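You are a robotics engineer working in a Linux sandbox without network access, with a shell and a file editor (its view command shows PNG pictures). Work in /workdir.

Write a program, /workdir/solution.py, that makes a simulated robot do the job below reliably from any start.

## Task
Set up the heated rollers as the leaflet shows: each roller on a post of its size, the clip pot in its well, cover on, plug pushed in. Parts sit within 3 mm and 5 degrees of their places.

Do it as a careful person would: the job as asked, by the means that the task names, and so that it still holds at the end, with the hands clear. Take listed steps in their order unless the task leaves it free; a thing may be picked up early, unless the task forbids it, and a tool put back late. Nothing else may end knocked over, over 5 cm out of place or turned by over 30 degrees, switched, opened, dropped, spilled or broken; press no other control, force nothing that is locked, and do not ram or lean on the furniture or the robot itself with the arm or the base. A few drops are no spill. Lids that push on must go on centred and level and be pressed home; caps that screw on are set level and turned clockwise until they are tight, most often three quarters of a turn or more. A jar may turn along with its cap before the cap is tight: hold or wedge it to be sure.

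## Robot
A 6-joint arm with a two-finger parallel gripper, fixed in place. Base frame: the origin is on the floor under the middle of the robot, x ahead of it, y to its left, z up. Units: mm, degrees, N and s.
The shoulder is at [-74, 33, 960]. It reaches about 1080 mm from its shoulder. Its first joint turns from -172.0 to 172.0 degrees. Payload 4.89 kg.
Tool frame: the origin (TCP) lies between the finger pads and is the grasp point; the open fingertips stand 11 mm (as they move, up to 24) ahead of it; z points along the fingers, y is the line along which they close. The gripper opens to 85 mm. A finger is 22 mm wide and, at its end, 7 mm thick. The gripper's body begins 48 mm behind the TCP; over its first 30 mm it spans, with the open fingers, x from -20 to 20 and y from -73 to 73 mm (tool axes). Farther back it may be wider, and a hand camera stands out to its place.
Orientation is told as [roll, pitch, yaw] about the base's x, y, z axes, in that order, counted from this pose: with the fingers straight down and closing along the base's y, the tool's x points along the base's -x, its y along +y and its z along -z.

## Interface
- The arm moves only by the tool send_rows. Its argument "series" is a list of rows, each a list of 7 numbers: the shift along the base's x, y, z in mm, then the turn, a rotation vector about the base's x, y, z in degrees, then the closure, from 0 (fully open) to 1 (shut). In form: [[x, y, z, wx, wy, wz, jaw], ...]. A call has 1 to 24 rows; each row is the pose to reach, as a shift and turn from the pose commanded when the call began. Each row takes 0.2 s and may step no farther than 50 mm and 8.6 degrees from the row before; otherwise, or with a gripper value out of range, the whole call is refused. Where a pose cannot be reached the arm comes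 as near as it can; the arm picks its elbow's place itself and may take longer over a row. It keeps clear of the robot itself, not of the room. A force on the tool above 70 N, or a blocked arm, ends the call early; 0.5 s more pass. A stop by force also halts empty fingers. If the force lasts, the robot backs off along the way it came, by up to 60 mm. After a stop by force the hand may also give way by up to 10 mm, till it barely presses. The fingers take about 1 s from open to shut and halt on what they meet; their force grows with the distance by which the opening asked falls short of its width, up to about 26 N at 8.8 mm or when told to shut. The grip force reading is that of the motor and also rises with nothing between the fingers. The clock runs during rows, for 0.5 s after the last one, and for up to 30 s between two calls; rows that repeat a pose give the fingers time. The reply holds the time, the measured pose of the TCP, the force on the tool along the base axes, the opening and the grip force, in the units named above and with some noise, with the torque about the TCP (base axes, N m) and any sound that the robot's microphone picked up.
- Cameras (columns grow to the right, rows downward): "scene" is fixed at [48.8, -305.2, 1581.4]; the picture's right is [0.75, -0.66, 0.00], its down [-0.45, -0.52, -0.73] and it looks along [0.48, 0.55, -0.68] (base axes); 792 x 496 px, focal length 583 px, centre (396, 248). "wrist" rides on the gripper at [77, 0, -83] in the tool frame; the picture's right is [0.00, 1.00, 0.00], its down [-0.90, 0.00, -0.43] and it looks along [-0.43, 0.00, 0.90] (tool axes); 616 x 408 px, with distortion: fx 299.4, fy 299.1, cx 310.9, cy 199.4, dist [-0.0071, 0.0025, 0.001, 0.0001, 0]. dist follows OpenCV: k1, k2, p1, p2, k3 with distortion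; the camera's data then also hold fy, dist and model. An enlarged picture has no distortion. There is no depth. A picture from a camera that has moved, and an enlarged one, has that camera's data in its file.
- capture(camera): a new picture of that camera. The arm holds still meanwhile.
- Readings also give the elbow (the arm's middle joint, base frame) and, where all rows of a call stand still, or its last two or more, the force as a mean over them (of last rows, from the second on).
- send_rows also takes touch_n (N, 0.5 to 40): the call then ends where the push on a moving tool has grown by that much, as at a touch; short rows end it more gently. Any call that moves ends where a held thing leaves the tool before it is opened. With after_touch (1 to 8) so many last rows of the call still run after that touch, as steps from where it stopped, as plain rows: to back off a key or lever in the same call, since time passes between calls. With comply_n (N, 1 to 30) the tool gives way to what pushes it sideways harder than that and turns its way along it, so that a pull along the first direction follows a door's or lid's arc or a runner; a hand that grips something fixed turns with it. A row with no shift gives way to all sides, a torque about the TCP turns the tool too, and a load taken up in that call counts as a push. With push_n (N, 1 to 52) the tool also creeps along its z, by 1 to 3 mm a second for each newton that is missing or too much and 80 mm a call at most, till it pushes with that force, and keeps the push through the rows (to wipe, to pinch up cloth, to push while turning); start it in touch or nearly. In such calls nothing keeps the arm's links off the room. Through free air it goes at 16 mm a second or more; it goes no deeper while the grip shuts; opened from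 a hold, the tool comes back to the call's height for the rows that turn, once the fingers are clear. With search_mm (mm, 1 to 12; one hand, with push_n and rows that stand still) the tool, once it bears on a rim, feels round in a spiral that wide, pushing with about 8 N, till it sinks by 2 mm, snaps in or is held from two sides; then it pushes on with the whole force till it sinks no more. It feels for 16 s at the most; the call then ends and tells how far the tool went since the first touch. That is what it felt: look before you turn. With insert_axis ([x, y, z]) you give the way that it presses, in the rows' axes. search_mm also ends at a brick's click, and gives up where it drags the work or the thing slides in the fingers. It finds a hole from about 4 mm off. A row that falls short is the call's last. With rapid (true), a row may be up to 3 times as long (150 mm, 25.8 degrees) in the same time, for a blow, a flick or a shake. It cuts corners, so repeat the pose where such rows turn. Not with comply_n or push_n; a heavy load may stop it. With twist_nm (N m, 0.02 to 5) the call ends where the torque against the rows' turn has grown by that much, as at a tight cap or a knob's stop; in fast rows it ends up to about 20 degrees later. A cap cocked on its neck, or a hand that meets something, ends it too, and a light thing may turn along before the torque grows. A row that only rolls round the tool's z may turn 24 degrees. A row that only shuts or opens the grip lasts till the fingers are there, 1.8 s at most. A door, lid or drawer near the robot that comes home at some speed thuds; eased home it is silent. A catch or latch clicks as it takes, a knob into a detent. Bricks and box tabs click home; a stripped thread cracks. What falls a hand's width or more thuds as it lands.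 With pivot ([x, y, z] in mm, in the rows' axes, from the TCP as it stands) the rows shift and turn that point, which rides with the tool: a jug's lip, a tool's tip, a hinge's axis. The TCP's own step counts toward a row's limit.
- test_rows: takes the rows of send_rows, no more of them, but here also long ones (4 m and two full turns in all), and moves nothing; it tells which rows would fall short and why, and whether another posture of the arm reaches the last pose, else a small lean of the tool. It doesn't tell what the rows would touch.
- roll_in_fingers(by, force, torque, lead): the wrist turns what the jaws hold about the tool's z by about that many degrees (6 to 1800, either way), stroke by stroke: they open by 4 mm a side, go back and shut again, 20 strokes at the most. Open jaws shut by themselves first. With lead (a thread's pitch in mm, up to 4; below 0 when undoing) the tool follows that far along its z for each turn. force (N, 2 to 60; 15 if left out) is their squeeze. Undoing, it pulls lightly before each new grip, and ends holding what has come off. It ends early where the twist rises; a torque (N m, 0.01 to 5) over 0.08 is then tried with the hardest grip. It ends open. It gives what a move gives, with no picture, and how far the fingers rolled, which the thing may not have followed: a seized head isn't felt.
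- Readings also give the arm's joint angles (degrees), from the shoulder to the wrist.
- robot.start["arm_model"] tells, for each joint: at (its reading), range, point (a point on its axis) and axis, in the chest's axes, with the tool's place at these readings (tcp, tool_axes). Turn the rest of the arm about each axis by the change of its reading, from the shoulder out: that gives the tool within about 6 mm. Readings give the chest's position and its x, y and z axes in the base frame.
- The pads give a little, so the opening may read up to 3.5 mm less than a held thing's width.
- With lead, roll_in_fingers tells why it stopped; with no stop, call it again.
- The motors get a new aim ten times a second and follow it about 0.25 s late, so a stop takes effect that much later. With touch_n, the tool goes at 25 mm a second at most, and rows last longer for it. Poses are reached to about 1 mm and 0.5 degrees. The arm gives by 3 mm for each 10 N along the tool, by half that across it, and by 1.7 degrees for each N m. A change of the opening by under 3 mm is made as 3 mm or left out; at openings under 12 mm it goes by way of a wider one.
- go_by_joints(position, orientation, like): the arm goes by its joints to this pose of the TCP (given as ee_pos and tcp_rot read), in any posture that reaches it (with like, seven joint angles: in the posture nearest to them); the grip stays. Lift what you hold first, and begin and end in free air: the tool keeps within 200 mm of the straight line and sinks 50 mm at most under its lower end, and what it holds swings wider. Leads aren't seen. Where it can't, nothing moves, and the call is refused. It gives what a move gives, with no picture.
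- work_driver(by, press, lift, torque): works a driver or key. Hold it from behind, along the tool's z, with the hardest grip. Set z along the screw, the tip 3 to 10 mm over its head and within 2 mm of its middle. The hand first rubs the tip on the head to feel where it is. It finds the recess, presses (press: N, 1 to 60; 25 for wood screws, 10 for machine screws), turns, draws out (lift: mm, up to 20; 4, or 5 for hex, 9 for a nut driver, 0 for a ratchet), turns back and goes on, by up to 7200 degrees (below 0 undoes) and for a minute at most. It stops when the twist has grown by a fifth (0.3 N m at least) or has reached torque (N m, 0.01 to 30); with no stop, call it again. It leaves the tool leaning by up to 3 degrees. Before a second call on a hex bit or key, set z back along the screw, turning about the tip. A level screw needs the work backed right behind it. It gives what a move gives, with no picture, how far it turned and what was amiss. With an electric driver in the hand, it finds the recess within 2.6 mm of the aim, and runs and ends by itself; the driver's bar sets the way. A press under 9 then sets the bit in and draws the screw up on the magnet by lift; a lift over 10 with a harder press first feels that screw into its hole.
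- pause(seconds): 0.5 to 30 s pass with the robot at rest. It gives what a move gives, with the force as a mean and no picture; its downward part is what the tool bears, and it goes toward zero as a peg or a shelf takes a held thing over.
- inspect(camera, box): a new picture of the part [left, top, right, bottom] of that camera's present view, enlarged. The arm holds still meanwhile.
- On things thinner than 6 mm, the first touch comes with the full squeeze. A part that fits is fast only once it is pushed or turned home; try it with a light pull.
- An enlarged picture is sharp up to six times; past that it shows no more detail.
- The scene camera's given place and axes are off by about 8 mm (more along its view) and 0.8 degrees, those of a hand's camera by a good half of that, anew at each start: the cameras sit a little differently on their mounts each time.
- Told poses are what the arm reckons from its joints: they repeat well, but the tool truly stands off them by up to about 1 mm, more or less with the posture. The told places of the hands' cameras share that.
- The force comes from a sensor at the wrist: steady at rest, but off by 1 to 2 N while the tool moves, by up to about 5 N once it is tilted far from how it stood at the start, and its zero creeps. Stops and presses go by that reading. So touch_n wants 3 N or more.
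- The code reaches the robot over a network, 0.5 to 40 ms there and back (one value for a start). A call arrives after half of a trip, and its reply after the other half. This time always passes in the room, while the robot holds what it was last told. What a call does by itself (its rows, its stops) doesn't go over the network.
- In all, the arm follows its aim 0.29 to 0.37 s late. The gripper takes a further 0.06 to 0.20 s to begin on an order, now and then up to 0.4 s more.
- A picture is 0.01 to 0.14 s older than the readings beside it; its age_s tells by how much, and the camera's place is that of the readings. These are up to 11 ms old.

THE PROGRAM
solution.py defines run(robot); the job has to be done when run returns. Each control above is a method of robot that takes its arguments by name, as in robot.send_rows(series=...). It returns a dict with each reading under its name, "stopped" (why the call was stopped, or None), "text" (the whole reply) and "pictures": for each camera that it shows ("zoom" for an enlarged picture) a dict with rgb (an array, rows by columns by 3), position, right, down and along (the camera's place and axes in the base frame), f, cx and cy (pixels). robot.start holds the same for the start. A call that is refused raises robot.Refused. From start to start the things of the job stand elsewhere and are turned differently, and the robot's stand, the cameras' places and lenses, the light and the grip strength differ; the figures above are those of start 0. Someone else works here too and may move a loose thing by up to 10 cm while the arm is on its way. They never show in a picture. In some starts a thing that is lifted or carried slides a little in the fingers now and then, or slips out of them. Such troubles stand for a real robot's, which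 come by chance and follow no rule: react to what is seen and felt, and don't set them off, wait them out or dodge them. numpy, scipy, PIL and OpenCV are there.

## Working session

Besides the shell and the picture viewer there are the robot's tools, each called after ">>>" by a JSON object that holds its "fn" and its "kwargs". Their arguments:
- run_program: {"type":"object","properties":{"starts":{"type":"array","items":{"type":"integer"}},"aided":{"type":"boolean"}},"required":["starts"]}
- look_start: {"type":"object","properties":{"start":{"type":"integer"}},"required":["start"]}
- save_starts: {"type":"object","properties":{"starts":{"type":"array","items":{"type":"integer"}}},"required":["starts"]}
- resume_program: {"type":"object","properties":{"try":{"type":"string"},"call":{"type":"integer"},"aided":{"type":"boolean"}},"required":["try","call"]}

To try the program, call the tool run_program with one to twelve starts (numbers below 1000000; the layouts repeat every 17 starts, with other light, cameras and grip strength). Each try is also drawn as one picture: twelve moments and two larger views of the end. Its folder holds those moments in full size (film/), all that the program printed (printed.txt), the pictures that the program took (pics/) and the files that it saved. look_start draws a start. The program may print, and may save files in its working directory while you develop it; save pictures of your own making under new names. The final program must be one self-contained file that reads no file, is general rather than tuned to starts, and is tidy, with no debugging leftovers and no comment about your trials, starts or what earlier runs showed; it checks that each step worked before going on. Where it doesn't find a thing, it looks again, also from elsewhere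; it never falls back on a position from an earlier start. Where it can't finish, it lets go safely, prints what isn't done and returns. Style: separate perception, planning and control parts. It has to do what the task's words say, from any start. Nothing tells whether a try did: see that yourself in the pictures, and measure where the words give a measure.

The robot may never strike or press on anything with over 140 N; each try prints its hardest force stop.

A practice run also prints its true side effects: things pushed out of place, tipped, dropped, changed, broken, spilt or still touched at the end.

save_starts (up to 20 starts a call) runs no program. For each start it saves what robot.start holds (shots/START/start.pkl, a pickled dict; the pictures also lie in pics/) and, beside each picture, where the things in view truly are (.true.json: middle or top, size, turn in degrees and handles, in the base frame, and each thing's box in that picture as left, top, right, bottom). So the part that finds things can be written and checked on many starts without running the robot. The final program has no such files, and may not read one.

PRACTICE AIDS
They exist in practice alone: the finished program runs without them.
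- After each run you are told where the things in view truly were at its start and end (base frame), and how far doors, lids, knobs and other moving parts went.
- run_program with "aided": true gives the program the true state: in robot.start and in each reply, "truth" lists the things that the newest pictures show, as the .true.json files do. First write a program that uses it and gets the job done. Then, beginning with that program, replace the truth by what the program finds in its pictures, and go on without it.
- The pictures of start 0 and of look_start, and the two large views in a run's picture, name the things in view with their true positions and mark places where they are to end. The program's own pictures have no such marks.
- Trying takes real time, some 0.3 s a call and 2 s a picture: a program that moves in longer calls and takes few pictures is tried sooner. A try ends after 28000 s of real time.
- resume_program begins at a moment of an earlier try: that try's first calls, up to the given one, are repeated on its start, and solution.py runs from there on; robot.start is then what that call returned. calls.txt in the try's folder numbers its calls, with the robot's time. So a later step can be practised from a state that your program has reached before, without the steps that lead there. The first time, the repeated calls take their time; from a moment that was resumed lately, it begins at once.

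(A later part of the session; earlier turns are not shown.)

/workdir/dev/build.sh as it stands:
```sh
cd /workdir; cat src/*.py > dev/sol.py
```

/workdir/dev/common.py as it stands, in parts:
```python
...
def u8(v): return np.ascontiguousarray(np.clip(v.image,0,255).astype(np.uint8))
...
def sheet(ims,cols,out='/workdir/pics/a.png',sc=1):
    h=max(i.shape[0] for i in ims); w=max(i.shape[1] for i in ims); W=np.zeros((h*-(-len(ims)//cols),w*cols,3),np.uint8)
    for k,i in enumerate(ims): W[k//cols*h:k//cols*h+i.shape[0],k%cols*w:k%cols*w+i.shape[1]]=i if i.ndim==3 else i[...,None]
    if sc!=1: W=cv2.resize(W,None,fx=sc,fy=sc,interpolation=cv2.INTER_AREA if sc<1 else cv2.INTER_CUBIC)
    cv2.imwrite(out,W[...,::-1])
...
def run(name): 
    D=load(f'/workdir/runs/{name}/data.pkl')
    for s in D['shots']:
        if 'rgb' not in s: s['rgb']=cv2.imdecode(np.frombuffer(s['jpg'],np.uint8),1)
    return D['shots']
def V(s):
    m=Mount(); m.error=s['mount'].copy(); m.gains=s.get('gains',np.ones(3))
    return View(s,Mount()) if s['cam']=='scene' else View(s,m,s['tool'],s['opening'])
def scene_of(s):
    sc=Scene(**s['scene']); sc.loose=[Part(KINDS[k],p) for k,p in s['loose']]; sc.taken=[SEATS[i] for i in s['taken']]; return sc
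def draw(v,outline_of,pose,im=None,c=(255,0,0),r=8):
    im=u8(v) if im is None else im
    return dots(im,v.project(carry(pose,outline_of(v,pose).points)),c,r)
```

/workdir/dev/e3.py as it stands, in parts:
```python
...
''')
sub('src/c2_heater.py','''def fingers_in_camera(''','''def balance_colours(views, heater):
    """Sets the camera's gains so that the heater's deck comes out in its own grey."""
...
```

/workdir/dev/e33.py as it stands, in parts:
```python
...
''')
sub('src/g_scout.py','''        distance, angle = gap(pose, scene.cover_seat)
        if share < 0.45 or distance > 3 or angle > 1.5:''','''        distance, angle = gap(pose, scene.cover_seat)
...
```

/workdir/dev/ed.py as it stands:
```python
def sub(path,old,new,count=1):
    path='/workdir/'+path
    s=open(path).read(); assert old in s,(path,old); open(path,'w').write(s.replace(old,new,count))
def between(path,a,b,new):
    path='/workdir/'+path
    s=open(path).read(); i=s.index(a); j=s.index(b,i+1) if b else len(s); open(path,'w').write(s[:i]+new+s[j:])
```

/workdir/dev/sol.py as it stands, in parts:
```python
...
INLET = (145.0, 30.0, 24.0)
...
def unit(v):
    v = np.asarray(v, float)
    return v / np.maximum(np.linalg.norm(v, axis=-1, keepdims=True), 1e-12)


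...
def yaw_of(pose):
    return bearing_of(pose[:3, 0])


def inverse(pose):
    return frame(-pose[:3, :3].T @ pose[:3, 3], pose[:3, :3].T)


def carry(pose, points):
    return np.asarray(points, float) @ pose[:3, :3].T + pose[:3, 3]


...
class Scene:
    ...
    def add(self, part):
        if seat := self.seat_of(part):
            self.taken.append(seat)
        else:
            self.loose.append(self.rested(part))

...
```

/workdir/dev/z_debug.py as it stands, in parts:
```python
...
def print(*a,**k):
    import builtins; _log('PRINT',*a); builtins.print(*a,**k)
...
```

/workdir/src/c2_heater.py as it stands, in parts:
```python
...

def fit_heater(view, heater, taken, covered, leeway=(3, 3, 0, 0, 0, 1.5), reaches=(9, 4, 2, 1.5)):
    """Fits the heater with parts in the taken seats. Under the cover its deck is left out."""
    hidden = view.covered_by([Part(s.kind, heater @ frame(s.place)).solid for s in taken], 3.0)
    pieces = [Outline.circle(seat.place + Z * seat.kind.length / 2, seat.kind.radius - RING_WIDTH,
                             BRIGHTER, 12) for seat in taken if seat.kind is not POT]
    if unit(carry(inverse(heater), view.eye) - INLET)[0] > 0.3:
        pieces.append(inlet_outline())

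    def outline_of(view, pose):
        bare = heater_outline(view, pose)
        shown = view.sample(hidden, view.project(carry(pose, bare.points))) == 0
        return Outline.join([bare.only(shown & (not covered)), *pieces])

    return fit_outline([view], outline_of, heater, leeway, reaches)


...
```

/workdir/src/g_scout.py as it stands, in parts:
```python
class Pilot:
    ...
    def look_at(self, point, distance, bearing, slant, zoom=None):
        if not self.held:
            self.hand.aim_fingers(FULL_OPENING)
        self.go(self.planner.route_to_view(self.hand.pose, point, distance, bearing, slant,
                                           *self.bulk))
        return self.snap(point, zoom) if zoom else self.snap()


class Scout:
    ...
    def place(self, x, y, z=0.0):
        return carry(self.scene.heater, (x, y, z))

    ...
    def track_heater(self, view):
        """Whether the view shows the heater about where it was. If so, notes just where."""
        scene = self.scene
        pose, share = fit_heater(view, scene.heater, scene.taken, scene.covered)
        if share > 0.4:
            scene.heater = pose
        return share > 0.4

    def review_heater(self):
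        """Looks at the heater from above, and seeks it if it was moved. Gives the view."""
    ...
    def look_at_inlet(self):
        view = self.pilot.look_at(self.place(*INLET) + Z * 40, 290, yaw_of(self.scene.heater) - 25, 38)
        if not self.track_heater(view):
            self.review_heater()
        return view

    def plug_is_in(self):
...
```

```bash
cd /workdir && grep -n -B12 -A40 "fingers met something" runs/019_start351/log.txt | cut -c1-200; cat src/c4_things.py
```

```text
42-  65.9    took 36.7
43-  69.0 #13 line_up
44-  69.0    fit held [ 0.1 -0.1  1. ] [-0.  0.  0.] share 0.84
45-  69.0    fit track_heater [0.1 0.1 0. ] [0. 0. 0.] share 0.95
46-  73.5    send 14 {'touch_n': 7.0} stopped in row 14: the force on the tool changed by as much  F [0.2 0.  0.5] [ -0.1  46.4 117. ] 
47-  73.5    release, off [-0.5 -0.5 -0. ] [-0.3 -0.3 -0.2]
48-  76.0 #14 confirm_part
49-  76.0    fit confirm_part [-0.2  0.  -0. ] [0.1 0.2 0. ] share 0.72
50-  79.1 #15 sight_part
51-  79.1    sighted [0.5 0.5 0. ] 0.69 
52-  79.1 TAKE large roller [-281.4   12.    39. ] home [-56.8  46.3  89. ] slant 0 tilt 0 cost 0.2
53-  83.6    send 15 {'touch_n': 6.0} stopped in row 11: the force on the tool changed by as much  F [ 0.  -0.3  0.9] [-281.1   12.5   90.6] 
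54:  83.6 PRINT Looking again: the fingers met something on their way to the large roller.
55-  87.1 #16 review_heater
56-  87.1    fit track_heater [-0.2 -0.2  0. ] [ 0.   0.  -0.1] share 0.88
57-  89.4 #17 survey
58-  92.2 #18 survey
59-  96.7 #19 survey
60-  96.7 survey: taken 2 missing [0, 0, 0, 0] mat [-314.8   50.5    0. ] leaf [ -7.1 218.    0. ] H [555.  210.2 740.2] -90.02 mount [ 0.   0.1 -8.8  0.5  0.2 -0.6] gains [100.  101.6 107.5]
61-  96.7       large roller [-281.1  -54.4   39. ] 0 1.00 1610 
62-  96.7       medium roller [-214.    78.2   39. ] 0 0.79 1489 
63-  96.7       medium roller [-213.9   11.8   39. ] 0 0.76 1554 
64-  96.7       medium roller [-415.2  -55.    39. ] 0 0.78 1505 
65-  96.7       medium roller [-348.6   11.9   39. ] 0 0.89 1558 
66-  96.7       small roller [-487.2  105.8   12.5] 90 0.90 176 
67-  96.7       small roller [-231.3  -48.4   39. ] 0 0.68 1585 
68-  96.7       small roller [-348.6  -54.5   39. ] 0 0.79 1582 
69-  96.7       small roller [-281.3   78.3   39. ] 0 0.81 1522 
70-  96.7       clip pot [-194.7  141.4   38. ] 0 0.64 528 
71-  96.7       large roller [-297.6   37.    39. ] 0 0.73 1519 
72- 101.0 #20 sight_part
73- 101.0    sighted [ 0.4 -0.3  0. ] 0.72 
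74- 101.0 TAKE large roller [-297.2   37.4   39. ] home [-56.8  46.3  89. ] slant 0 tilt 0 cost 0.3
75- 106.2    send 16 {'touch_n': 6.0}  F [0.2 0.1 0.3] [-297.4   37.3   66.4] 
76- 109.4    took 36.7
77- 112.1 #21 line_up
78- 112.1    fit held [-0.  -0.1 -0.1] [ 0.   0.3 -0. ] share 0.89
79- 112.1    fit track_heater [0.2 0.1 0. ] [0.  0.  0.1] share 0.95
80- 116.6    send 14 {'touch_n': 7.0} stopped in row 14: the force on the tool changed by as much  F [0.8 0.  0.8] [-56.9  46.1 116.7] 
81- 116.6    release, off [ 0.2 -0.2 -0.9] [-0.1 -0.1  0.1]
82- 118.9 #22 confirm_part
83- 118.9    fit confirm_part [0.1 0.2 0.4] [0.1 0.2 0. ] share 0.69
84- 121.2 #23 sight_part
85- 121.2    sighted [0.5 0.1 0. ] 0.80 
86- 121.2 TAKE large roller [-281.2  -53.9   39. ] home [-112.8   46.3   89. ] slant 0 tilt 0 cost 0.3
87- 126.3    send 15 {'touch_n': 6.0}  F [ 0.2 -0.1  0.3] [-281.2  -54.4   65.6] 
88- 129.4    took 36.7
89- 131.3 #24 line_up
90- 131.3    fit held [-0.   0.2 -0.7] [ 0.1 -0.2  0. ] share 0.88
91- 131.3    fit track_heater [-0.4  0.3  0. ] [0. 0. 0.] share 0.91
92- 135.9    send 14 {'touch_n': 7.0} stopped in row 14: the force on the tool changed by as much  F [-0.2 -0.2  1.3] [-112.7   46.2  115.7] 
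93- 135.9    release, off [-0.   0.1 -0.4] [-0. -0.  0.]
94- 138.4 #25 confirm_part


def cover_outline(view, pose):
    """The handle and the clear shell, without what is seen too flatly to show."""
    eye = carry(inverse(pose), view.eye)
    handle = Outline.box(Z * (COVER_HEIGHT + HANDLE_HALF[2]), HANDLE_HALF, 3.0, BRIGHTER, eye, 2.5)
    shell = Outline.box(Z * COVER_HEIGHT / 2, (*np.subtract(COVER_HALF, 0.5), COVER_HEIGHT / 2), 3.3,
                        LESS_VIOLET, eye, 12.0, 10.0)
    end_on = np.abs((unit(eye - handle.points) * handle.along).sum(1)) > 0.96
    return Outline.join([handle.only(~end_on), shell.only(unit(eye - shell.points)[:, 2] > 0.3)])


def search_cover(view, centre, half):
    """The pose of a cover that stands level at the height of the centre, and how well it fits."""
    plan = Plan(centre, half, 3.0)
    edge = plan.slopes(view, lightness(view), centre[2] + COVER_HEIGHT + HANDLE_HALF[2] + 4, 0.25)
    rim = Plan(centre, half, 3.0).slopes(
        view, cv2.GaussianBlur(warmth(view), (0, 0), 3), centre[2] + COVER_HEIGHT * 0.7, 0.05)
    handle = Outline.rectangle(np.zeros(3), np.add(HANDLE_HALF[:2], 1), 3, BRIGHTER, 5.0)
    shell = Outline.rectangle(np.zeros(3), np.add(COVER_HALF, 3), 14, WARMER, 25.0)

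    def score_at(pose):
        return (plan.along_outline(edge, handle.moved(pose))
                + plan.along_outline(rim, shell.moved(pose)))

    fits = [fit_outline([view], cover_outline, pose @ frame(X * along), (12, 12, 0, 0, 0, 5),
                        (14, 9, 6, 4, 2, 1.5))
            for pose, _ in plan.best(score_at, range(0, 180, 4), centre[2], 5, 20.0)
            for along in span(36, 12)]
    return max(fits, key=lambda fit: fit[1])


def search_tilted_cover(views, centre):
    """The pose of a cover that may rest on other things, and how well it fits."""
    fits = []
    for height in (0, 25, 50, 75, 100):
        pose, _ = search_cover(views[0], centre + Z * height, 200)
        fits.append(fit_outline(views, cover_outline, pose, (15, 15, 15, 8, 8, 6),
                                (20, 12, 8, 5, 3, 2, 1.5), cover_handle(pose).pose))
    return max(fits, key=lambda fit: fit[1])


def plug_outline(view, pose, with_nose=True):
    eye = carry(inverse(pose), view.eye)
    body = Outline.box(np.zeros(3), PLUG_HALF, 2.8, BRIGHTER, eye, 1.5)
    nose = Outline.box(X * (PLUG_HALF[0] + NOSE_LENGTH - NOSE_HALF[0]), NOSE_HALF, 2.8, BRIGHTER,
                       eye, 1.5)
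    at_end = np.abs(body.outward[:, 0]) > 0.3
    joined = np.where(body.points[:, 0] > 0, NOSE_HALF[1] + 2, 6.5)
    return Outline.join([body.only(~at_end | (np.abs(body.points[:, 1]) > joined)),
                         nose.only((nose.outward[:, 0] > -0.3) & with_nose)])


def search_plug(view, centre, half):
    """The pose of a plug that lies flat at the height of the centre, and how well it fits."""
    plan = Plan(centre, half, 2.0)
    light, seen = plan.draw(view, lightness(view), centre[2] + PLUG_HALF[2] + 2)
    dark = (np.tanh((cv2.blur(light, (41, 41)) - light - 0.4) / 0.2) * seen)[..., None]
    inside = np.concatenate([lattice((-11, -4, 4, 11), (-8, 0, 8), (0,)),
                             lattice((20, 25), (-5, 0, 5), (0,)), lattice((-20, -27), (0,), (0,))])
    outside = np.concatenate([lattice((-10, 0, 10), (-19, 19), (0,)),
                              lattice((-25, 26), (-14, 14), (0,)),
                              lattice((36, 42), (-5, 0, 5), (0,)), lattice((-28,), (-9, 9), (0,))])
    points = np.concatenate([inside, outside])
    weights = np.repeat([1.0, -1.0], [len(inside), len(outside)])[:, None]
    found = plan.best(lambda pose: plan.gather(dark, carry(pose, points), weights),
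                      range(0, 360, 6), centre[2] + PLUG_HALF[2], 3, 30.0)
    fits = [fit_outline([view], plug_outline, pose @ frame(X * along), (4, 4, 0, 0, 0, 6),
                        (4, 3, 2, 1.5))
            for pose, score in found if score > 0.55 for along in (0, 3, -3, 6, -6)]
    return max(fits, key=lambda fit: fit[1], default=(None, 0.0))


def find_mat(views, heater):
    """The mat beyond the heater's end, or None."""
    outline = Outline.rectangle(Z * MAT_HEIGHT / 2, MAT_HALF, 8, WARMER, 40.0)
    poses = poses_about(heater @ frame((-320, 30, 0)), span(100, 10), span(120, 10), span(44, 4))
    scores = contrast_across(views, warmth, outline, poses, 10.0, 0.2)

    def silhouette_of(view, pose):
        return Outline.box(Z * MAT_HEIGHT / 2, (*MAT_HALF, MAT_HEIGHT / 2), 1.0, WARMER,
                           carry(inverse(pose), view.eye), 10.0, 6.0)

    pose, share = fit_outline(views, silhouette_of, poses[scores.argmax()], (10, 10, 0, 0, 0, 5),
                              (8, 5, 3, 2))
    return pose if scores.max() > 0.3 else None


def leaflet_corners():
    width, height = LEAFLET_SIZE
    up = turn(-X * LEAFLET_LEAN) @ Z * height
    return np.array([-X * width / 2, X * width / 2, X * width / 2 + up, -X * width / 2 + up])


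def find_leaflet(views, heater):
    """The leaflet that stands behind the heater, or None."""
    corners = leaflet_corners()
    outline = Outline.join([
        Outline.line(0.95 * a + 0.05 * b, 0.05 * a + 0.95 * b, unit((a + b) / 2 - corners.mean(0)),
                     -Z, count)
        for a, b, count in zip(corners, np.roll(corners, -1, 0), (12, 8, 4, 8))])
    poses = poses_about(heater @ frame((-20, 250, 0)), span(120, 8), span(90, 6), span(20, 2))
    scores = contrast_across(views, lambda view: 0.3 * -lightness(view) + warmth(view), outline,
                             poses, 8.0, 0.25)
    pose, share = fit_outline(views, lambda view, pose: outline, poses[scores.argmax()],
                              (8, 8, 0, 1.5, 0, 3), (6, 4, 2))
    return pose if scores.max() > 0.3 else None


def toward_expected(view, seen, expected, anchor, height_weight):
    """The seen pose moved along the line of sight, where one view is least sure, toward the
    expected one. The weight tells how well the height was known beside the place."""
    ray, weights = unit(anchor - view.eye), np.array([1, 1, height_weight])
    apart = anchor - carry(seen @ inverse(expected), anchor)
    return shifted(seen, ray * np.clip(apart * weights @ ray / (ray * weights @ ray), -3, 3))


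def fit_held(view, outline_of, expected, swing):
    """The pose of a thing in the fingers, and how well it fits. It may have slid down or swung."""
    pads = view.tool @ frame(Z * 12)
    fits = [fit_outline([view], outline_of, shifted(expected, -Z * slide),
                        (3, 0.4, 3, 0.07 * swing, swing, 0.3), (7, 4, 2, 1.5), pads)
            for slide in (0, 3, -3, 6, 9, 12, 16, 20)]
    pose, share = max(fits, key=lambda fit: fit[1])
    return toward_expected(view, pose, expected, pads[:3, 3], 0.05), share
```

```bash
cd /workdir/dev && cat > t31.py <<'E'
from common import *
S=run('019_start347'); ims=[]
for i in (57,61,62,63,64,65):
    s=S[i]; v=V(s); sc=scene_of(S[min(i+1,65)]); im=u8(v)
    im=draw(v,partial(plug_outline,with_nose=False),sc.plug_seat,r=6)
    ims.append(im); print(i,carry(inverse(sc.heater),v.eye),yaw_of(v.tool))
sheet(ims,3,sc=0.85)
E
python3 t31.py
```

```text
57 [266.47 -72.72 261.08] -130.1
61 [ 113.66 -174.6   210.05] 170.4
62 [218.07 156.28 297.84] -75.10000000000001
63 [218.47 112.33 261.98] -105.00000000000001
64 [309.42  -9.25 293.95] -105.1
65 [266.94 -70.21 260.97] -130.5
```

View /workdir/pics/a.png

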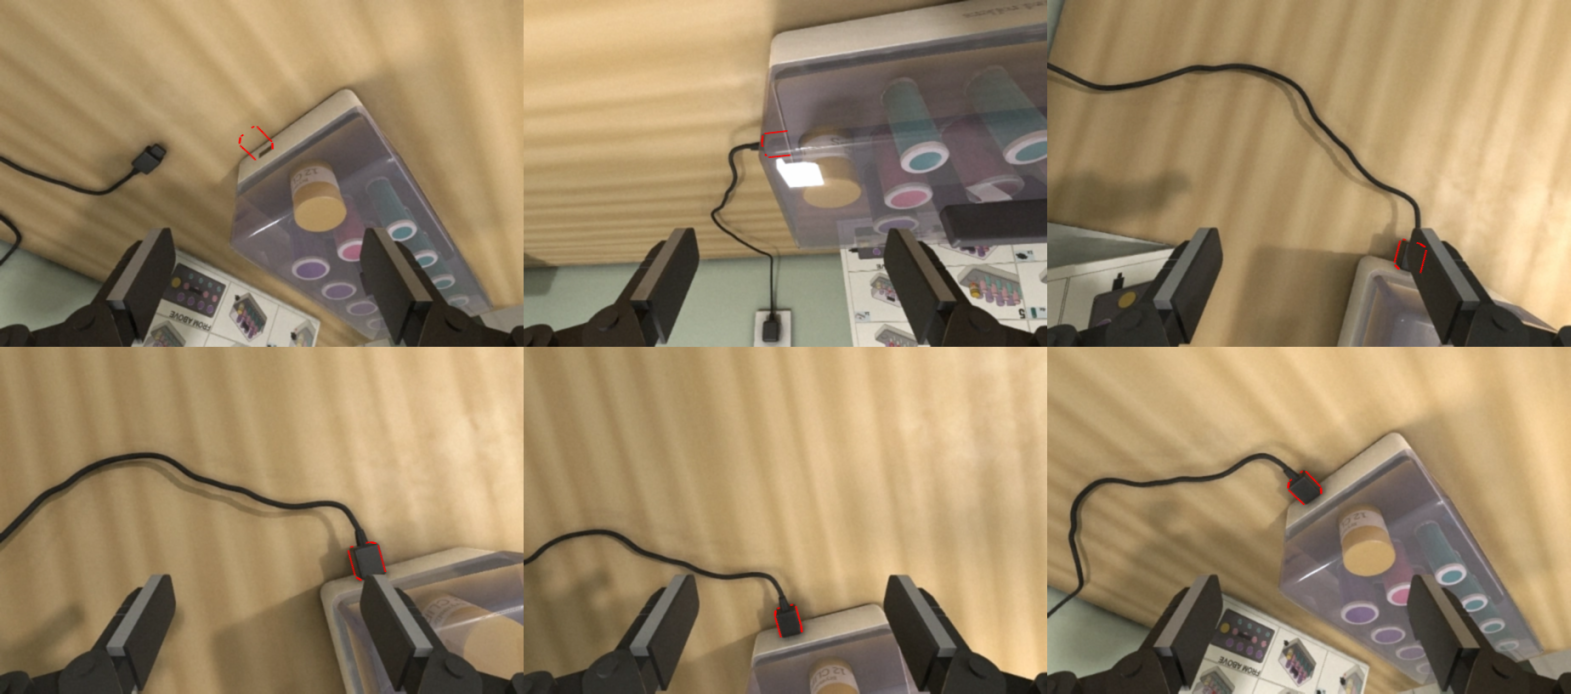

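```bash
cd /workdir/dev && python3 - <<'E'
from ed import *
sub('src/c2_heater.py','''def fit_heater(view, heater, taken''','''def shows_inlet(view, heater):
    return unit(carry(inverse(heater), view.eye) - INLET)[0] > 0.3


def fit_heater(view, heater, taken''')
sub('src/c2_heater.py','''    if unit(carry(inverse(heater), view.eye) - INLET)[0] > 0.3:
        pieces''','''    if shows_inlet(view, heater):
        pieces''')
sub('src/g_scout.py','''        view = self.pilot.look_at(self.place(*INLET) + Z * 40, 290, yaw_of(self.scene.heater) - 25, 38)
        if not self.track_heater(view):
            self.review_heater()
        return view
''','''        """A view of the inlet. Where the hand only gets near that side, it goes on from there."""
        for aside in (-25, -25, 0):
            view = self.pilot.look_at(self.place(*INLET) + Z * 40, 290,
                                      yaw_of(self.scene.heater) + aside, 38)
            if shows_inlet(view, self.scene.heater):
                break
        if not self.track_heater(view):
            self.review_heater()
        return view
''')
E
cd ..; grep -B14 -A26 "left the tool" runs/019_start354/log.txt | cut -c1-190; grep -B8 -A22 "row 7: the held thing" runs/016_start218/log.txt | cut -c1-190 | head -50
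```

```text
 126.7    fit held [-0.   0.7 -0.9] [ 0.1 -0.3  0. ] share 0.79
 126.7    fit track_heater [ 0.  -0.1 -0. ] [0. 0. 0.] share 0.85
 131.4    send 14 {'touch_n': 7.0} stopped in row 14: the force on the tool changed by as much  F [ 0.3 -0.6  1.7] [-56.2  45.9 116. ] 
 131.4    release, off [-0.2 -0.  -0.9] [-0.2  0.2  0. ]
 133.9 #23 confirm_part
 133.9    fit confirm_part [ 0.1  0.1 -0.1] [0.1 0.2 0. ] share 0.67
 139.4 #24 examine
 141.6 #25 examine
 141.6 examined large roller [-488.   128.9   19. ] axis [-1.  0. -0.] 90 0.79 244 moved [-0.1 -0.4  0. ] 
 146.5 #26 sight_part
 146.5    sighted [-0.3 -0.2  0. ] 0.78 
 146.5 TAKE large roller [-487.8  128.6   19. ] aside [-120. -150.   19.] slant 120 tilt 32 cost 15.1
 152.1    send 15 {'touch_n': 6.0}  F [0.1 0.6 0.2] [-460.6  123.7   36. ] 
 154.8    took 38.1
 164.9    send 21 {'touch_n': 4.0} stopped in row 13: the held thing left the tool; the command F [-0.7 -1.1  0.8] [-146.9 -149.8   65.9] 
 164.9 PRINT Looking again: a move ended early (stopped in row 13: the held thing left the tool; the commanded pose is now the measured one).
 171.9 #27 review_heater
 171.9    fit track_heater [-0.3 -0.4  0. ] [ 0.  0. -0.] share 0.86
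 174.1 #28 survey
 176.9 #29 survey
 181.5 #30 survey
 181.5 survey: taken 3 missing [0, 0, 0, 0] mat [-314.6   50.8    0. ] leaf [-50.  273.6   0. ] H [654.2 260.8 739.9] -90.0 mount [-1.   2.5 13.4 -0.6  0.2 -0.6] gains [102.1 100.  103.4]
 181.5       medium roller [-419.7 -120.2   16. ] 90 0.79 43 
 181.5       medium roller [-167.8    8.1   37.8] 24 0.66 888 
 181.5       medium roller [-185.7   93.2   39. ] 0 0.83 1401 
 181.5       medium roller [-347.9   12.3   39. ] 0 0.82 1558 
 181.5       small roller [-485.6   62.6   12.5] 90 0.63 5 
 181.5       small roller [-338.4  -47.8   39. ] 0 0.69 1599 
 181.5       small roller [-213.4  -53.9   39. ] 0 0.70 1560 
 181.5       small roller [-280.3   78.1   39. ] 0 0.70 1526 
 181.5       clip pot [-307.9  153.5   38. ] 0 0.76 447 
 181.5       large roller [-155.5 -164.1   19. ] 90 0.78 5 
 191.0 #31 examine
 194.2 #32 examine
 198.6 #33 examine
 205.4 #34 examine
 205.4 examined large roller [-154.7 -164.1   19. ] axis [1. 0. 0.] 90 0.57 126 moved [-0.1 -0.9  0. ] 
 213.2 #35 sight_part
 213.2    sighted [1.2 0.3 0. ] 0.67 
 213.2 TAKE large roller [-155.  -162.9   19. ] aside [-120. -150.   31.] slant 45 tilt 45 cost 6.5
 218.9    send 15 {'touch_n': 6.0}  F [-0.4  1.4 -1.3] [-152.9 -163.    29.3] 
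 222.5    took 37.3
  53.4    release, off [-0.5  0.2 -0.9] [-0.1 -0.2  0. ]
  55.9 #10 confirm_part
  55.9    fit confirm_part [ 0.1 -0.1  0.4] [-0.2  0.5 -0. ] share 0.66
  59.0 #11 sight_part
  59.0    sighted [ 0.4 -0.   0. ] 0.73 err[ 0.5 -0.6  0.4] ttilt 0
  59.0 TAKE large roller [-281.   -54.2   39. ] home [-0.8 46.3 89. ] slant 0 tilt 0 cost 0.2
  64.3    send 16 {'touch_n': 6.0}  F [-0.3  0.4  0.2] [-281.   -53.8   66. ] 
  67.0    took 38.0
  69.0    send 11 {} stopped in row 7: the held thing left the tool; the commande F [0.  0.5 0.1] [-134.9   -1.7  194.6] 
  69.0 PRINT Looking again: a move ended early (stopped in row 7: the held thing left the tool; the commanded pose is now the measured one).
  73.5     ['heard: thud, thud']
  73.5 #12 review_heater
  73.5    fit track_heater [-0.4 -0.2  0. ] [ 0.   0.  -0.1] share 0.77
  75.2 #13 survey
  77.9 #14 survey
  82.4 #15 survey
  85.2 #16 survey
  87.9 #17 survey
  92.8 #18 survey
  95.7 #19 survey
  98.4 #20 survey
 102.9 #21 survey
 105.8 #22 survey
 108.5 #23 survey
 113.0 #24 survey
 116.3 #25 survey
 119.0 #26 survey
 126.3 #27 survey
 130.8 #28 survey
 133.5 #29 survey
 138.0 #30 survey
 140.8 #31 survey
```

```bash
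cd /workdir && cat src/c3_parts.py src/d_arm.py
```

```text
def part_outline(kind, view, pose):
    """The edges of a roller or the pot that this view can see."""
    eye, radius, half = carry(inverse(pose), view.eye), kind.radius, kind.length / 2
    tint, blue = np.array(kind.tint), Z
    rim_rise = -tint if kind is POT else -blue
    spokes = ring(1.0, 0.0, 32)
    around = np.cross(Z, spokes)
    facing = spokes @ eye - radius
    near = facing > 0.12 * np.linalg.norm(eye)
    pieces = []

    def arc(keep, height, outward, rise, inset=0.0):
        pieces.append(Outline.of(spokes * (radius - inset) + Z * height, around, outward,
                                 rise).only(keep))

    for end in (1, -1):
        if end * eye[2] > half:
            arc(facing < 0, end * (half - 0.8), spokes, rim_rise)
        else:
            arc(near, end * (half - 0.8), end * Z, rim_rise)
        if kind is POT:
            arc(near, LABEL[end > 0], end * Z, -blue)
        else:
            arc(near, end * (half - RING_WIDTH), end * Z, BRIGHTER)
    if kind is not POT and eye[2] - half > 0.25 * np.linalg.norm(eye):
        arc(slice(None), half, spokes, BRIGHTER, RING_WIDTH)
    away = math.hypot(*eye[:2])
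    if away > 1.5 * radius:
        spans = ((-half + 3, LABEL[0] - 2), (LABEL[1] + 2, half - 3)) if kind is POT else (
            (-half + 7, -3), (3, half - 7))
        for side, (low, high) in itertools.product((1, -1), spans):
            out = turn(Z * side * math.degrees(math.acos(radius / away))) @ (eye * (1, 1, 0)) / away
            foot = out * (radius - 0.3)
            pieces.append(Outline.line(foot + Z * low, foot + Z * high, out, -tint, 5))
    return Outline.join(pieces)


@cache
def coloured_patches(kind):
    """Points spread over the coloured faces of a part, and each one's normal times its area."""
    radius, half = kind.radius, kind.length / 2
    if kind is POT:
        spans, faces, disc = ((-half, LABEL[0], 1), (LABEL[1], half, 3)), (1, -1), radius
    else:
        spans, faces, disc = ((RING_WIDTH - half, half - RING_WIDTH, 5),), (1,), radius - RING_WIDTH
    points, areas = [], []
    for low, high, count in spans:
        for row in range(count):
            spokes = ring(1.0, 0.0, 12) @ turn(Z * 15 * row)
            points.append(spokes * radius + Z * (low + (row + 0.5) * (high - low) / count))
            areas.append(spokes * 2 * np.pi * radius / 12 * (high - low) / count)
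    for end in faces:
        face = np.concatenate([ring(0.35 * disc, end * half, 3), ring(0.8 * disc, end * half, 9)])
        points.append(face)
        areas.append(np.tile(Z * end * np.pi * disc ** 2 / len(face), (len(face), 1)))
    return np.concatenate(points), np.concatenate(areas)


class Evidence:
    """What some views say for and against a part of one kind being at a place.

    Its colour speaks for it, the bare room against it; other parts and the fingers may hide it.
    """

    def __init__(self, kind, views, others=()):
        self.kind, self.views = kind, views
        self.unknown = [np.maximum(1 - view.clear, sum(
            view.colours[other] for other in KINDS if other is not kind)) for view in views]
        for part in others:
            self.set_aside(part)

    def set_aside(self, part):
        self.unknown = [np.maximum(unknown, view.covered_by([part.solid], 1.0))
                        for view, unknown in zip(self.views, self.unknown)]

    def layers(self, near, blur):
        """For each view, how far each pixel speaks for and against; blurred by so many mm."""
        layers = []
        for view, unknown in zip(self.views, self.unknown):
            colour, counts = view.colours[self.kind], np.clip(1 - unknown, 0, 1)
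            bare = (1 - colour) * (1 - view.glare(self.kind))
            layer = np.dstack([colour * counts, bare * counts]).astype(np.float32)
            sigma = float(np.clip(blur * view.scale(near), 0.5, 12))
            layers.append(cv2.GaussianBlur(layer, (0, 0), sigma))
        return layers

    def weigh(self, centres, axes, layers):
        """For each pose, the area (mm²) that speaks for it and the area that speaks against."""
        points, areas = coloured_patches(self.kind)
        glancing = 0.3 * np.linalg.norm(areas, axis=1)  # seen so flat, a face may lose its colour
        side = unit(np.cross(axes, (0.6, 0.79, 0.1)))
        rotations = np.stack([side, np.cross(axes, side), axes], 1)
        points, areas = points @ rotations + centres[:, None], areas @ rotations
        pro, contra = np.zeros((2, len(centres)))
        for view, layer in zip(self.views, layers):
            shown = (areas * unit(view.eye - centres)[:, None]).sum(2)
            votes = view.sample(layer, view.project(points))
            pro += (votes[..., 0] * np.maximum(shown, 0)).sum(1)
            contra += (votes[..., 1] * np.maximum(shown - glancing, 0)).sum(1)
        return pro, contra

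    def judge(self, pose):
        centre, axis = pose[:3, 3], pose[:3, 2]
        pro, contra = self.weigh(centre[None], axis[None], self.layers(centre, 0.5))
        return float(pro[0]), float(contra[0])

    def match(self, near, spread, floor=-np.inf, axis=None, sway=0.25):
        """The pose about this place that the colours speak for most."""
        random = np.random.default_rng(0)
        axes = unit(random.normal(size=(240, 3))) if axis is None else np.tile(axis, (40, 1))
        if axis is None:
            axes[:60, 2] = 0
            axes = unit(axes * np.where(axes[:, 2:] < 0, -1, 1))
        centres = np.tile(near, (len(axes), 1))
        for blur, rounds in ((3.0, 6), (1.2, 8)):
            layers = self.layers(near, blur)
            for _ in range(rounds):
                copies = max(2, 240 // len(axes))
                fresh = np.repeat(np.arange(copies) > 0, len(axes))[:, None]
                centres, axes = np.tile(centres, (copies, 1)), np.tile(axes, (copies, 1))
                centres = centres + fresh * random.normal(size=centres.shape) * spread
                axes = unit(axes + fresh * random.normal(size=axes.shape) * sway)
                centres[:, 2] = np.maximum(centres[:, 2], floor + depth_below(self.kind, axes))
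                pro, contra = self.weigh(centres, axes, layers)
                order = np.argsort(1.3 * contra - pro)[:max(8, len(axes) // 8)]
                centres, axes = centres[order], axes[order]
                spread, sway = spread * 0.8, sway * 0.82
        return axis_frame(centres[0], axes[0])

    def likely_places(self, points):
        """How much of the colour lies about each point in the views that see it."""
        total, count = np.zeros(len(points)), np.zeros(len(points))
        for view, unknown in zip(self.views, self.unknown):
            colour = (view.colours[self.kind] * np.clip(1 - unknown, 0, 1)).astype(np.float32)
            blur = 0.5 * self.kind.radius * view.focal[0] / np.linalg.norm(
                points - view.eye, axis=1).min().clip(250)
            pixels = view.project(points)
            seen = view.sample(view.clear, pixels)
            total += seen * np.log(view.sample(cv2.GaussianBlur(colour, (0, 0), blur), pixels) + 0.03)
            count += seen
        return np.where(count > 1.5, np.exp(total / np.maximum(count, 1)), 0)


def depth_below(kind, axes):
    """How far a part with this axis reaches down from its middle."""
    upright = np.abs(axes[..., 2]).clip(0, 1)
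    return kind.length / 2 * upright + kind.radius * np.sqrt(1 - upright ** 2)


def fit_part(kind, views, pose, leeway=(4, 4, 4, 8, 8, 0), reaches=(3, 2, 1.5)):
    pose, share = fit_outline(views, partial(part_outline, kind), pose, leeway, reaches)
    return Part(kind, pose, share)


def label_vote(view, pose):
    """Above zero if the pot's label reads upright: its tall line lies just below its middle."""
    eye = carry(inverse(pose), view.eye)
    spokes = ring(1.0, 0.0, 280)
    spokes = spokes[spokes @ unit(eye) > 0.45]
    if len(spokes) == 0:
        return 0.0
    rows = np.linspace(-10, 10, 41)
    points = carry(pose, POT.radius * spokes + (rows + np.mean(LABEL))[:, None, None] * Z)
    light = view.sample(view.image, view.project(points))[..., 1]
    ink = np.clip(0.92 - light / np.maximum(np.percentile(light, 85, axis=0), 1), 0, 0.5)
    ink *= view.sees(points).all(0)
    return float(-5 * ink.sum(1) @ (np.sign(rows) * (np.abs(rows) < 3.4)))


def top_vote(kind, views, pose):
    """Above zero if the part is the way round that the pose says.

    A roller's top is coloured, or in a glare as bright as its rim; its bottom has a dark hole.
    """
    if kind is POT:
        return sum(label_vote(view, pose) for view in views) + 400 * pose[2, 2]
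    vote, disc = 0.0, kind.radius - RING_WIDTH
    for view, end in itertools.product(views, (1, -1)):
        height = end * kind.length / 2
        face = carry(pose, np.concatenate([ring(share * disc, height, 6) for share in (0.25, 0.55)]))
        shown = end * pose[:3, 2] @ unit(view.eye - face[0]) - 0.2
        pixels = view.project(face)
        counts = view.sample(view.clear - sum(
            view.colours[other] for other in KINDS if other is not kind), pixels).clip(0, 1)
        rim = view.sample(view.hsv[2], view.project(carry(pose, ring(disc + 2, height, 12))))
        bright = ramp(view.sample(view.hsv[2], pixels) / (np.median(rim) + 0.01), 0.8, 0.95)
        like_top = np.maximum(view.sample(view.colours[kind], pixels), 0.7 * bright)
        vote += end * max(shown, 0) * np.mean((2 * like_top - 1) * counts) * 700
    return vote


def resolve_part(kind, views, pose, leeway=(4, 4, 4, 8, 8, 0)):
    """Fits a part, and turns it end for end if its top proves to be at the other end."""
    part = fit_part(kind, views, pose, leeway)
    vote = top_vote(kind, views, part.pose)
    if vote < 0:
        shift = sum(LABEL) if kind is POT else 0.0
        part = fit_part(kind, views, nudged(part.pose, (0, 0, shift, 180, 0, 0)), leeway)
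    return replace(part, top_evidence=abs(vote))


def part_near(evidence, place, floor):
    """The part of the evidence's kind about this place, or None. Standing is tried first."""
    def mark_of(part):
        pro, contra = evidence.judge(part.pose)
        good = pro > 2 * contra and pro > 250 and part.score > 0.35
        return part.score * math.sqrt(pro - contra) if good else 0.0

    resolve = partial(resolve_part, evidence.kind, evidence.views)
    parts = [resolve(evidence.match(place, 8.0, floor, Z, 0.0))]
    marks = [1.1 * mark_of(parts[0])]
    if not (marks[0] and parts[0].tilt < 3 and parts[0].score > 0.62):
        free = evidence.match(place, 8.0, floor)
        for pose in (free, evidence.match(free[:3, 3], 4.0, floor, -free[:3, 2], 0.2)):
            parts.append(resolve(pose))
            marks.append(mark_of(parts[-1]))
    return parts[np.argmax(marks)] if max(marks) else None


def find_parts(kind, views, count, known, zone, floor):
    """Up to so many parts of the kind about the points of the zone, besides the known parts."""
    evidence = Evidence(kind, views, [part for part in known if part.kind is kind])
    found, open_places = [], np.ones(len(zone), bool)
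    likely = evidence.likely_places(zone)
    for _ in range(count + 5):
        for part in (*known, *found):
            open_places &= part.solid.distance(zone) > 4
        best = np.argmax(likely * open_places)
        if len(found) == count or likely[best] * open_places[best] < 0.14:
            break
        open_places &= np.linalg.norm(zone - zone[best], axis=1) > 24
        part = part_near(evidence, zone[best], floor)
        if part and all(other.solid.distance(part.centre) > 4 for other in (*known, *found)):
            found.append(part)
            evidence.set_aside(part)
            likely = evidence.likely_places(zone)
    return found


def follow_part(view, part):
    """The part after the small slide and turn on its support that this view shows."""
    leeway = (5, 5, 0, 0, 0, 0 if part.tilt < 1 else 6)
    pose, share = fit_outline([view], partial(part_outline, part.kind), part.pose, leeway,
                              (10, 5, 2.5, 1.5), frame(part.centre))
    return replace(part, pose=pose, score=share)


def verdict_on(part, views, others):
    """True if the views show the part where it is said to be, False if not, None if hidden."""
    alike = [other for other in others if other.kind is part.kind
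             and np.linalg.norm(other.centre - part.centre) > part.kind.radius]
    pro, contra = Evidence(part.kind, views, alike).judge(part.pose)
    return None if max(pro, contra) < 120 else pro > 2 * contra


def is_gone(part, view):
    """Whether a view from above shows neither the colour nor the outline of a standing part."""
    points = carry(part.pose, np.concatenate([
        ring(share * part.kind.radius, part.kind.length / 2, 8) for share in (0.25, 0.5)]))
    if not view.sees(points).all():
        return False
    colour = view.sample(view.colours[part.kind], view.project(points)).mean()
    return colour < 0.2 and fit_part(part.kind, [view], part.pose, (1, 1, 1, 1, 1, 0)).score < 0.35


def stray_colour(view, place, solids):
    """The area (mm²) in the parts' colours about this place that the solids do not explain."""
    about = view.covered_by([Cylinder(frame(place), 60.0, 50.0)], 0.0)
    stray = (sum(view.colours.values()) > 0.7) & (about > view.covered_by(solids, 5.0))
    return cv2.erode(stray.astype(np.uint8), np.ones((5, 5))).sum() / view.scale(place) ** 2


# ======================================================================================
# Planning
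# ======================================================================================

class Kinematics:
    """Closed-form joint angles of the arm, elbow up, for many tool poses at once."""

    LINK_RADIUS = 54.0

    def __init__(self, start):
        model = start["arm_model"]
        points = np.array(model["point"], float)
        side = np.array(model["axis"][1], float)
        flat = points - np.outer((points - points[0]) @ side, side)
        self.origin = np.array(start["chest position"], float) + points[0]
        self.upper_arm = np.linalg.norm(flat[3] - flat[1])
        self.forearm = np.linalg.norm(flat[4] - flat[3])
        self.offset = (points[5] - points[0]) @ side
        tool_z = np.array(model["tool_axes"], float)[2]
        from_wrist = np.array(model["tcp"], float) - points[5]
        self.hand = from_wrist @ tool_z
        self.wrist = np.linalg.norm(from_wrist - self.hand * tool_z)

    def solve(self, poses):
        """Joint angles (n x 6), the margin to the nearest limit, and balls that fill the links."""
        x, z = poses[:, :3, 0], poses[:, :3, 2]
        centre = poses[:, :3, 3] - self.hand * z - self.origin
        radius = np.maximum(np.hypot(centre[:, 0], centre[:, 1]), self.offset + 1)
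        swing = np.arctan2(centre[:, 1], centre[:, 0]) - np.arcsin(self.offset / radius)
        out = np.stack([np.cos(swing), np.sin(swing), 0 * swing], 1)
        side = np.cross(Z, out)
        link = unit(np.cross(z, side))
        knee = centre - self.wrist * link - self.offset * side
        ahead, up = (knee * out).sum(1), knee[:, 2]
        a, b = self.upper_arm, self.forearm
        elbow = np.arccos(np.clip((ahead ** 2 + up ** 2 - a * a - b * b) / (2 * a * b), -1, 1))
        shoulder = np.arctan2(ahead, up) - np.arctan2(b * np.sin(elbow), a + b * np.cos(elbow))
        link_angle = np.arctan2(link[:, 2], (link * out).sum(1))
        joints = np.degrees(np.stack([
            swing, shoulder, elbow, shoulder + elbow + link_angle,
            np.arccos(np.clip((z * side).sum(1), -1, 1)),
            np.arctan2((np.cross(x, link) * z).sum(1), -(link * x).sum(1))], 1))
        low = np.array([-165, -60, 12, 15, 25, -170])
        high = np.array([165, 105, 150, 215, 155, 170])
        margin = np.minimum(joints - low, high - joints).min(1)
        bend = a * (np.sin(shoulder)[:, None] * out + np.cos(shoulder)[:, None] * Z)
        balls = [bend + (knee - bend) * t + 7 * side for t in (0, 0.2, 0.4, 0.6, 0.8, 1)]
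        balls += [knee - 25 * side, knee + 70 * side, knee + self.offset * side,
                  knee + self.offset * side - 25 * link, centre - 45 * link, centre,
                  centre - 25 * z, centre + 50 * z]
        return joints, margin, np.stack(balls, 1) + self.origin

    def between(self, start, goal, step=15.0, swing=6.0):
        """Poses from start (left out) to goal, turning the way round that the wrist allows."""
        joints = self.solve(np.stack([start, goal]))[0]
        leans = [turn_onto(-Z, pose[:3, 2]) for pose in (start, goal)]
        yaws = [yaw_of(lean.T @ pose[:3, :3] @ POINTING_DOWN)
                for lean, pose in zip(leans, (start, goal))]
        expected = np.diff(joints[:, 0] - joints[:, 5])[0]
        spin = expected + wrap(yaws[1] - yaws[0] - expected)
        lean, other = (turn_vector(lean) @ turn(Z * yaw) for lean, yaw in zip(leans, yaws))
        shift = goal[:3, 3] - start[:3, 3]
        count = max(1, math.ceil(np.linalg.norm(shift) / step),
                    math.ceil((abs(spin) + np.linalg.norm(other - lean)) / swing))
        t = np.arange(1, count + 1)[:, None] / count
        poses = np.tile(np.eye(4), (count, 1, 1))
        poses[:, :3, 3] = start[:3, 3] + t * shift
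        poses[:, :3, :3] = (turn((yaws[0] + t * spin) * Z) @ turn(lean + t * (other - lean))
                            @ POINTING_DOWN)
        return poses


def clearance(poses, balls, solids, floor=None, limit=40.0):
    """For each pose, the least distance (up to limit) from its balls to the solids and floor."""
    points = balls[:, :3] @ poses[:, :3, :3].transpose(0, 2, 1) + poses[:, None, :3, 3]
    return points_clearance(points, balls[:, 3], solids, floor, limit)


def points_clearance(points, radii, solids, floor=None, limit=40.0):
    room = np.full(points.shape[:2], limit)
    radii = np.broadcast_to(radii, room.shape)
    if floor is not None:
        room = np.minimum(room, points[..., 2] - radii - floor)
    low, high = points.min(0), points.max(0)
    for solid in solids:
        centre = solid.pose[:3, 3]
        apart = np.linalg.norm(np.clip(centre, low, high) - centre, axis=1)
        near = np.flatnonzero(apart - radii[0] < solid.extent + limit)
        if len(near):
            room[:, near] = np.minimum(room[:, near],
                                       solid.distance(points[:, near]) - radii[:, near])
    return room.min(1)
```

```bash
cd /workdir && cat src/*.py > /tmp/final.py && python3 - <<'E'
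import ast,re,collections
src=open('/tmp/final.py').read(); t=ast.parse(src)
words=collections.Counter(re.findall(r'[A-Za-z_][A-Za-z_0-9]*',src))
defs=set()
for n in ast.walk(t):
    if isinstance(n,(ast.FunctionDef,ast.ClassDef)): defs.add(n.name)
    if isinstance(n,(ast.Import,ast.ImportFrom)): defs|={(a.asname or a.name) for a in n.names}
for n in t.body:
    if isinstance(n,ast.Assign):
        for x in ast.walk(n.targets[0]):
            if isinstance(x,ast.Name): defs.add(x.id)
print('unused',[d for d in defs if words[d]<2])
# unused locals / args
for f in ast.walk(t):
    if isinstance(f,ast.FunctionDef):
        st={x.id for x in ast.walk(f) if isinstance(x,ast.Name) and isinstance(x.ctx,ast.Store)}|{a.arg for a in f.args.args}
        ld={x.id for x in ast.walk(f) if isinstance(x,ast.Name) and isinstance(x.ctx,ast.Load)}
        u=st-ld-{'_','self'}
        if u: print(f.name,u)
print([ (i+1,len(l)) for i,l in enumerate(src.splitlines()) if len(l)>100])
E
grep -n "#" /tmp/final.py | grep -v "=====" | cut -c1-160
```

```text
unused ['on_level']
finger_outline {'view', 'pose'}
find_mat {'share'}
find_leaflet {'share'}
[(436, 101), (994, 102), (1035, 101), (1132, 101), (1524, 101), (1652, 101), (1655, 102), (1668, 103), (1693, 101), (1824, 101), (2068, 102), (2156, 101), (2278, 102), (2382, 104), (2505, 101)]
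19:# The things
32:    saturation: float  # the least that still counts as its colour
33:    tint: tuple  # a mix of red, green and blue that is higher on it than on wood or grey
40:KINDS = (LARGE, MEDIUM, SMALL, POT)  # in the leaflet's order
42:RING_WIDTH = 4.0  # of the white rings at a roller's ends
43:LABEL = (-12.7, 10.0)  # where the pot's white label begins and ends along its axis
45:# Heater frame: origin on the table under its middle, x toward the well, y toward the large posts.
51:DECK_GREY = (1.055, 1.0, 1.045)  # red, green and blue
72:# Cover frame: origin in the middle of its rim, x along the handle.
77:# Plug frame: origin in the middle of its body, x toward the nose.
85:# Leaflet frame: origin in the middle of its foot, y the way it leans.
89:USUAL_TABLE_HEIGHT = 740.0  # only where the search begins; the height is then measured
103:# Geometry
288:    score: float = 1.0  # the share of its outline that was found
289:    top_evidence: float = math.inf  # the area (mm²) that told its top from its bottom
290:    examined: bool = False  # from close by
291:    shuffles: int = 0  # how often in a row it was put aside without being set up or laid down
331:# Perception
794:    # Most of the outline also fits one column of posts farther along.
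945:        glancing = 0.3 * np.linalg.norm(areas, axis=1)  # seen so flat, a face may lose its colour
1254:# Planning
1506:    balls: np.ndarray  # that fill it, in its own frame
1508:    lift: float  # it goes straight up, and comes straight down, by so much
1509:    approach: float = 70.0  # the open hand comes in and leaves so far along its fingers
1510:    spare: float = 10.0  # the fingers open so much wider than it
1512:    swing: float = 4.0  # how far it is apt to turn between the fingers
1577:    home: bool = True  # the target is where it belongs
1579:    then: "Move" = None  # goes on from the target in another grip, without letting go
1610:LEAST_RUN_UP = 18.0  # the plug comes straight at the inlet for so far
1611:DRAG = 30.0  # it is drawn so far along the table to turn it in the fingers
1612:TIGHT_SPARE = 6.0  # where room is short, the fingers open only so much wider than a part
1634:    # ---- Routes and viewpoints
1700:    # ---- Taking and putting
1874:# Control
1885:        self.snapped = False  # the last sound heard was a snap
2012:        self.held = None  # the move under way, while its thing is in the fingers
2051:    # Where to look, one place after the other, in the heater's frame.
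2059:        self.fresh = False  # nothing was handled since the last survey
2070:    # ---- The heater
2144:    # ---- The rollers and the pot
2222:    # ---- The cover and the plug
2306:    MOST_TROUBLES = 8  # with the same things left to do
2317:        self.balks = Counter()  # a kind of which no part can be taken is put off for a while
2352:    # ---- The steps
2426:    # ---- Taking and putting
```

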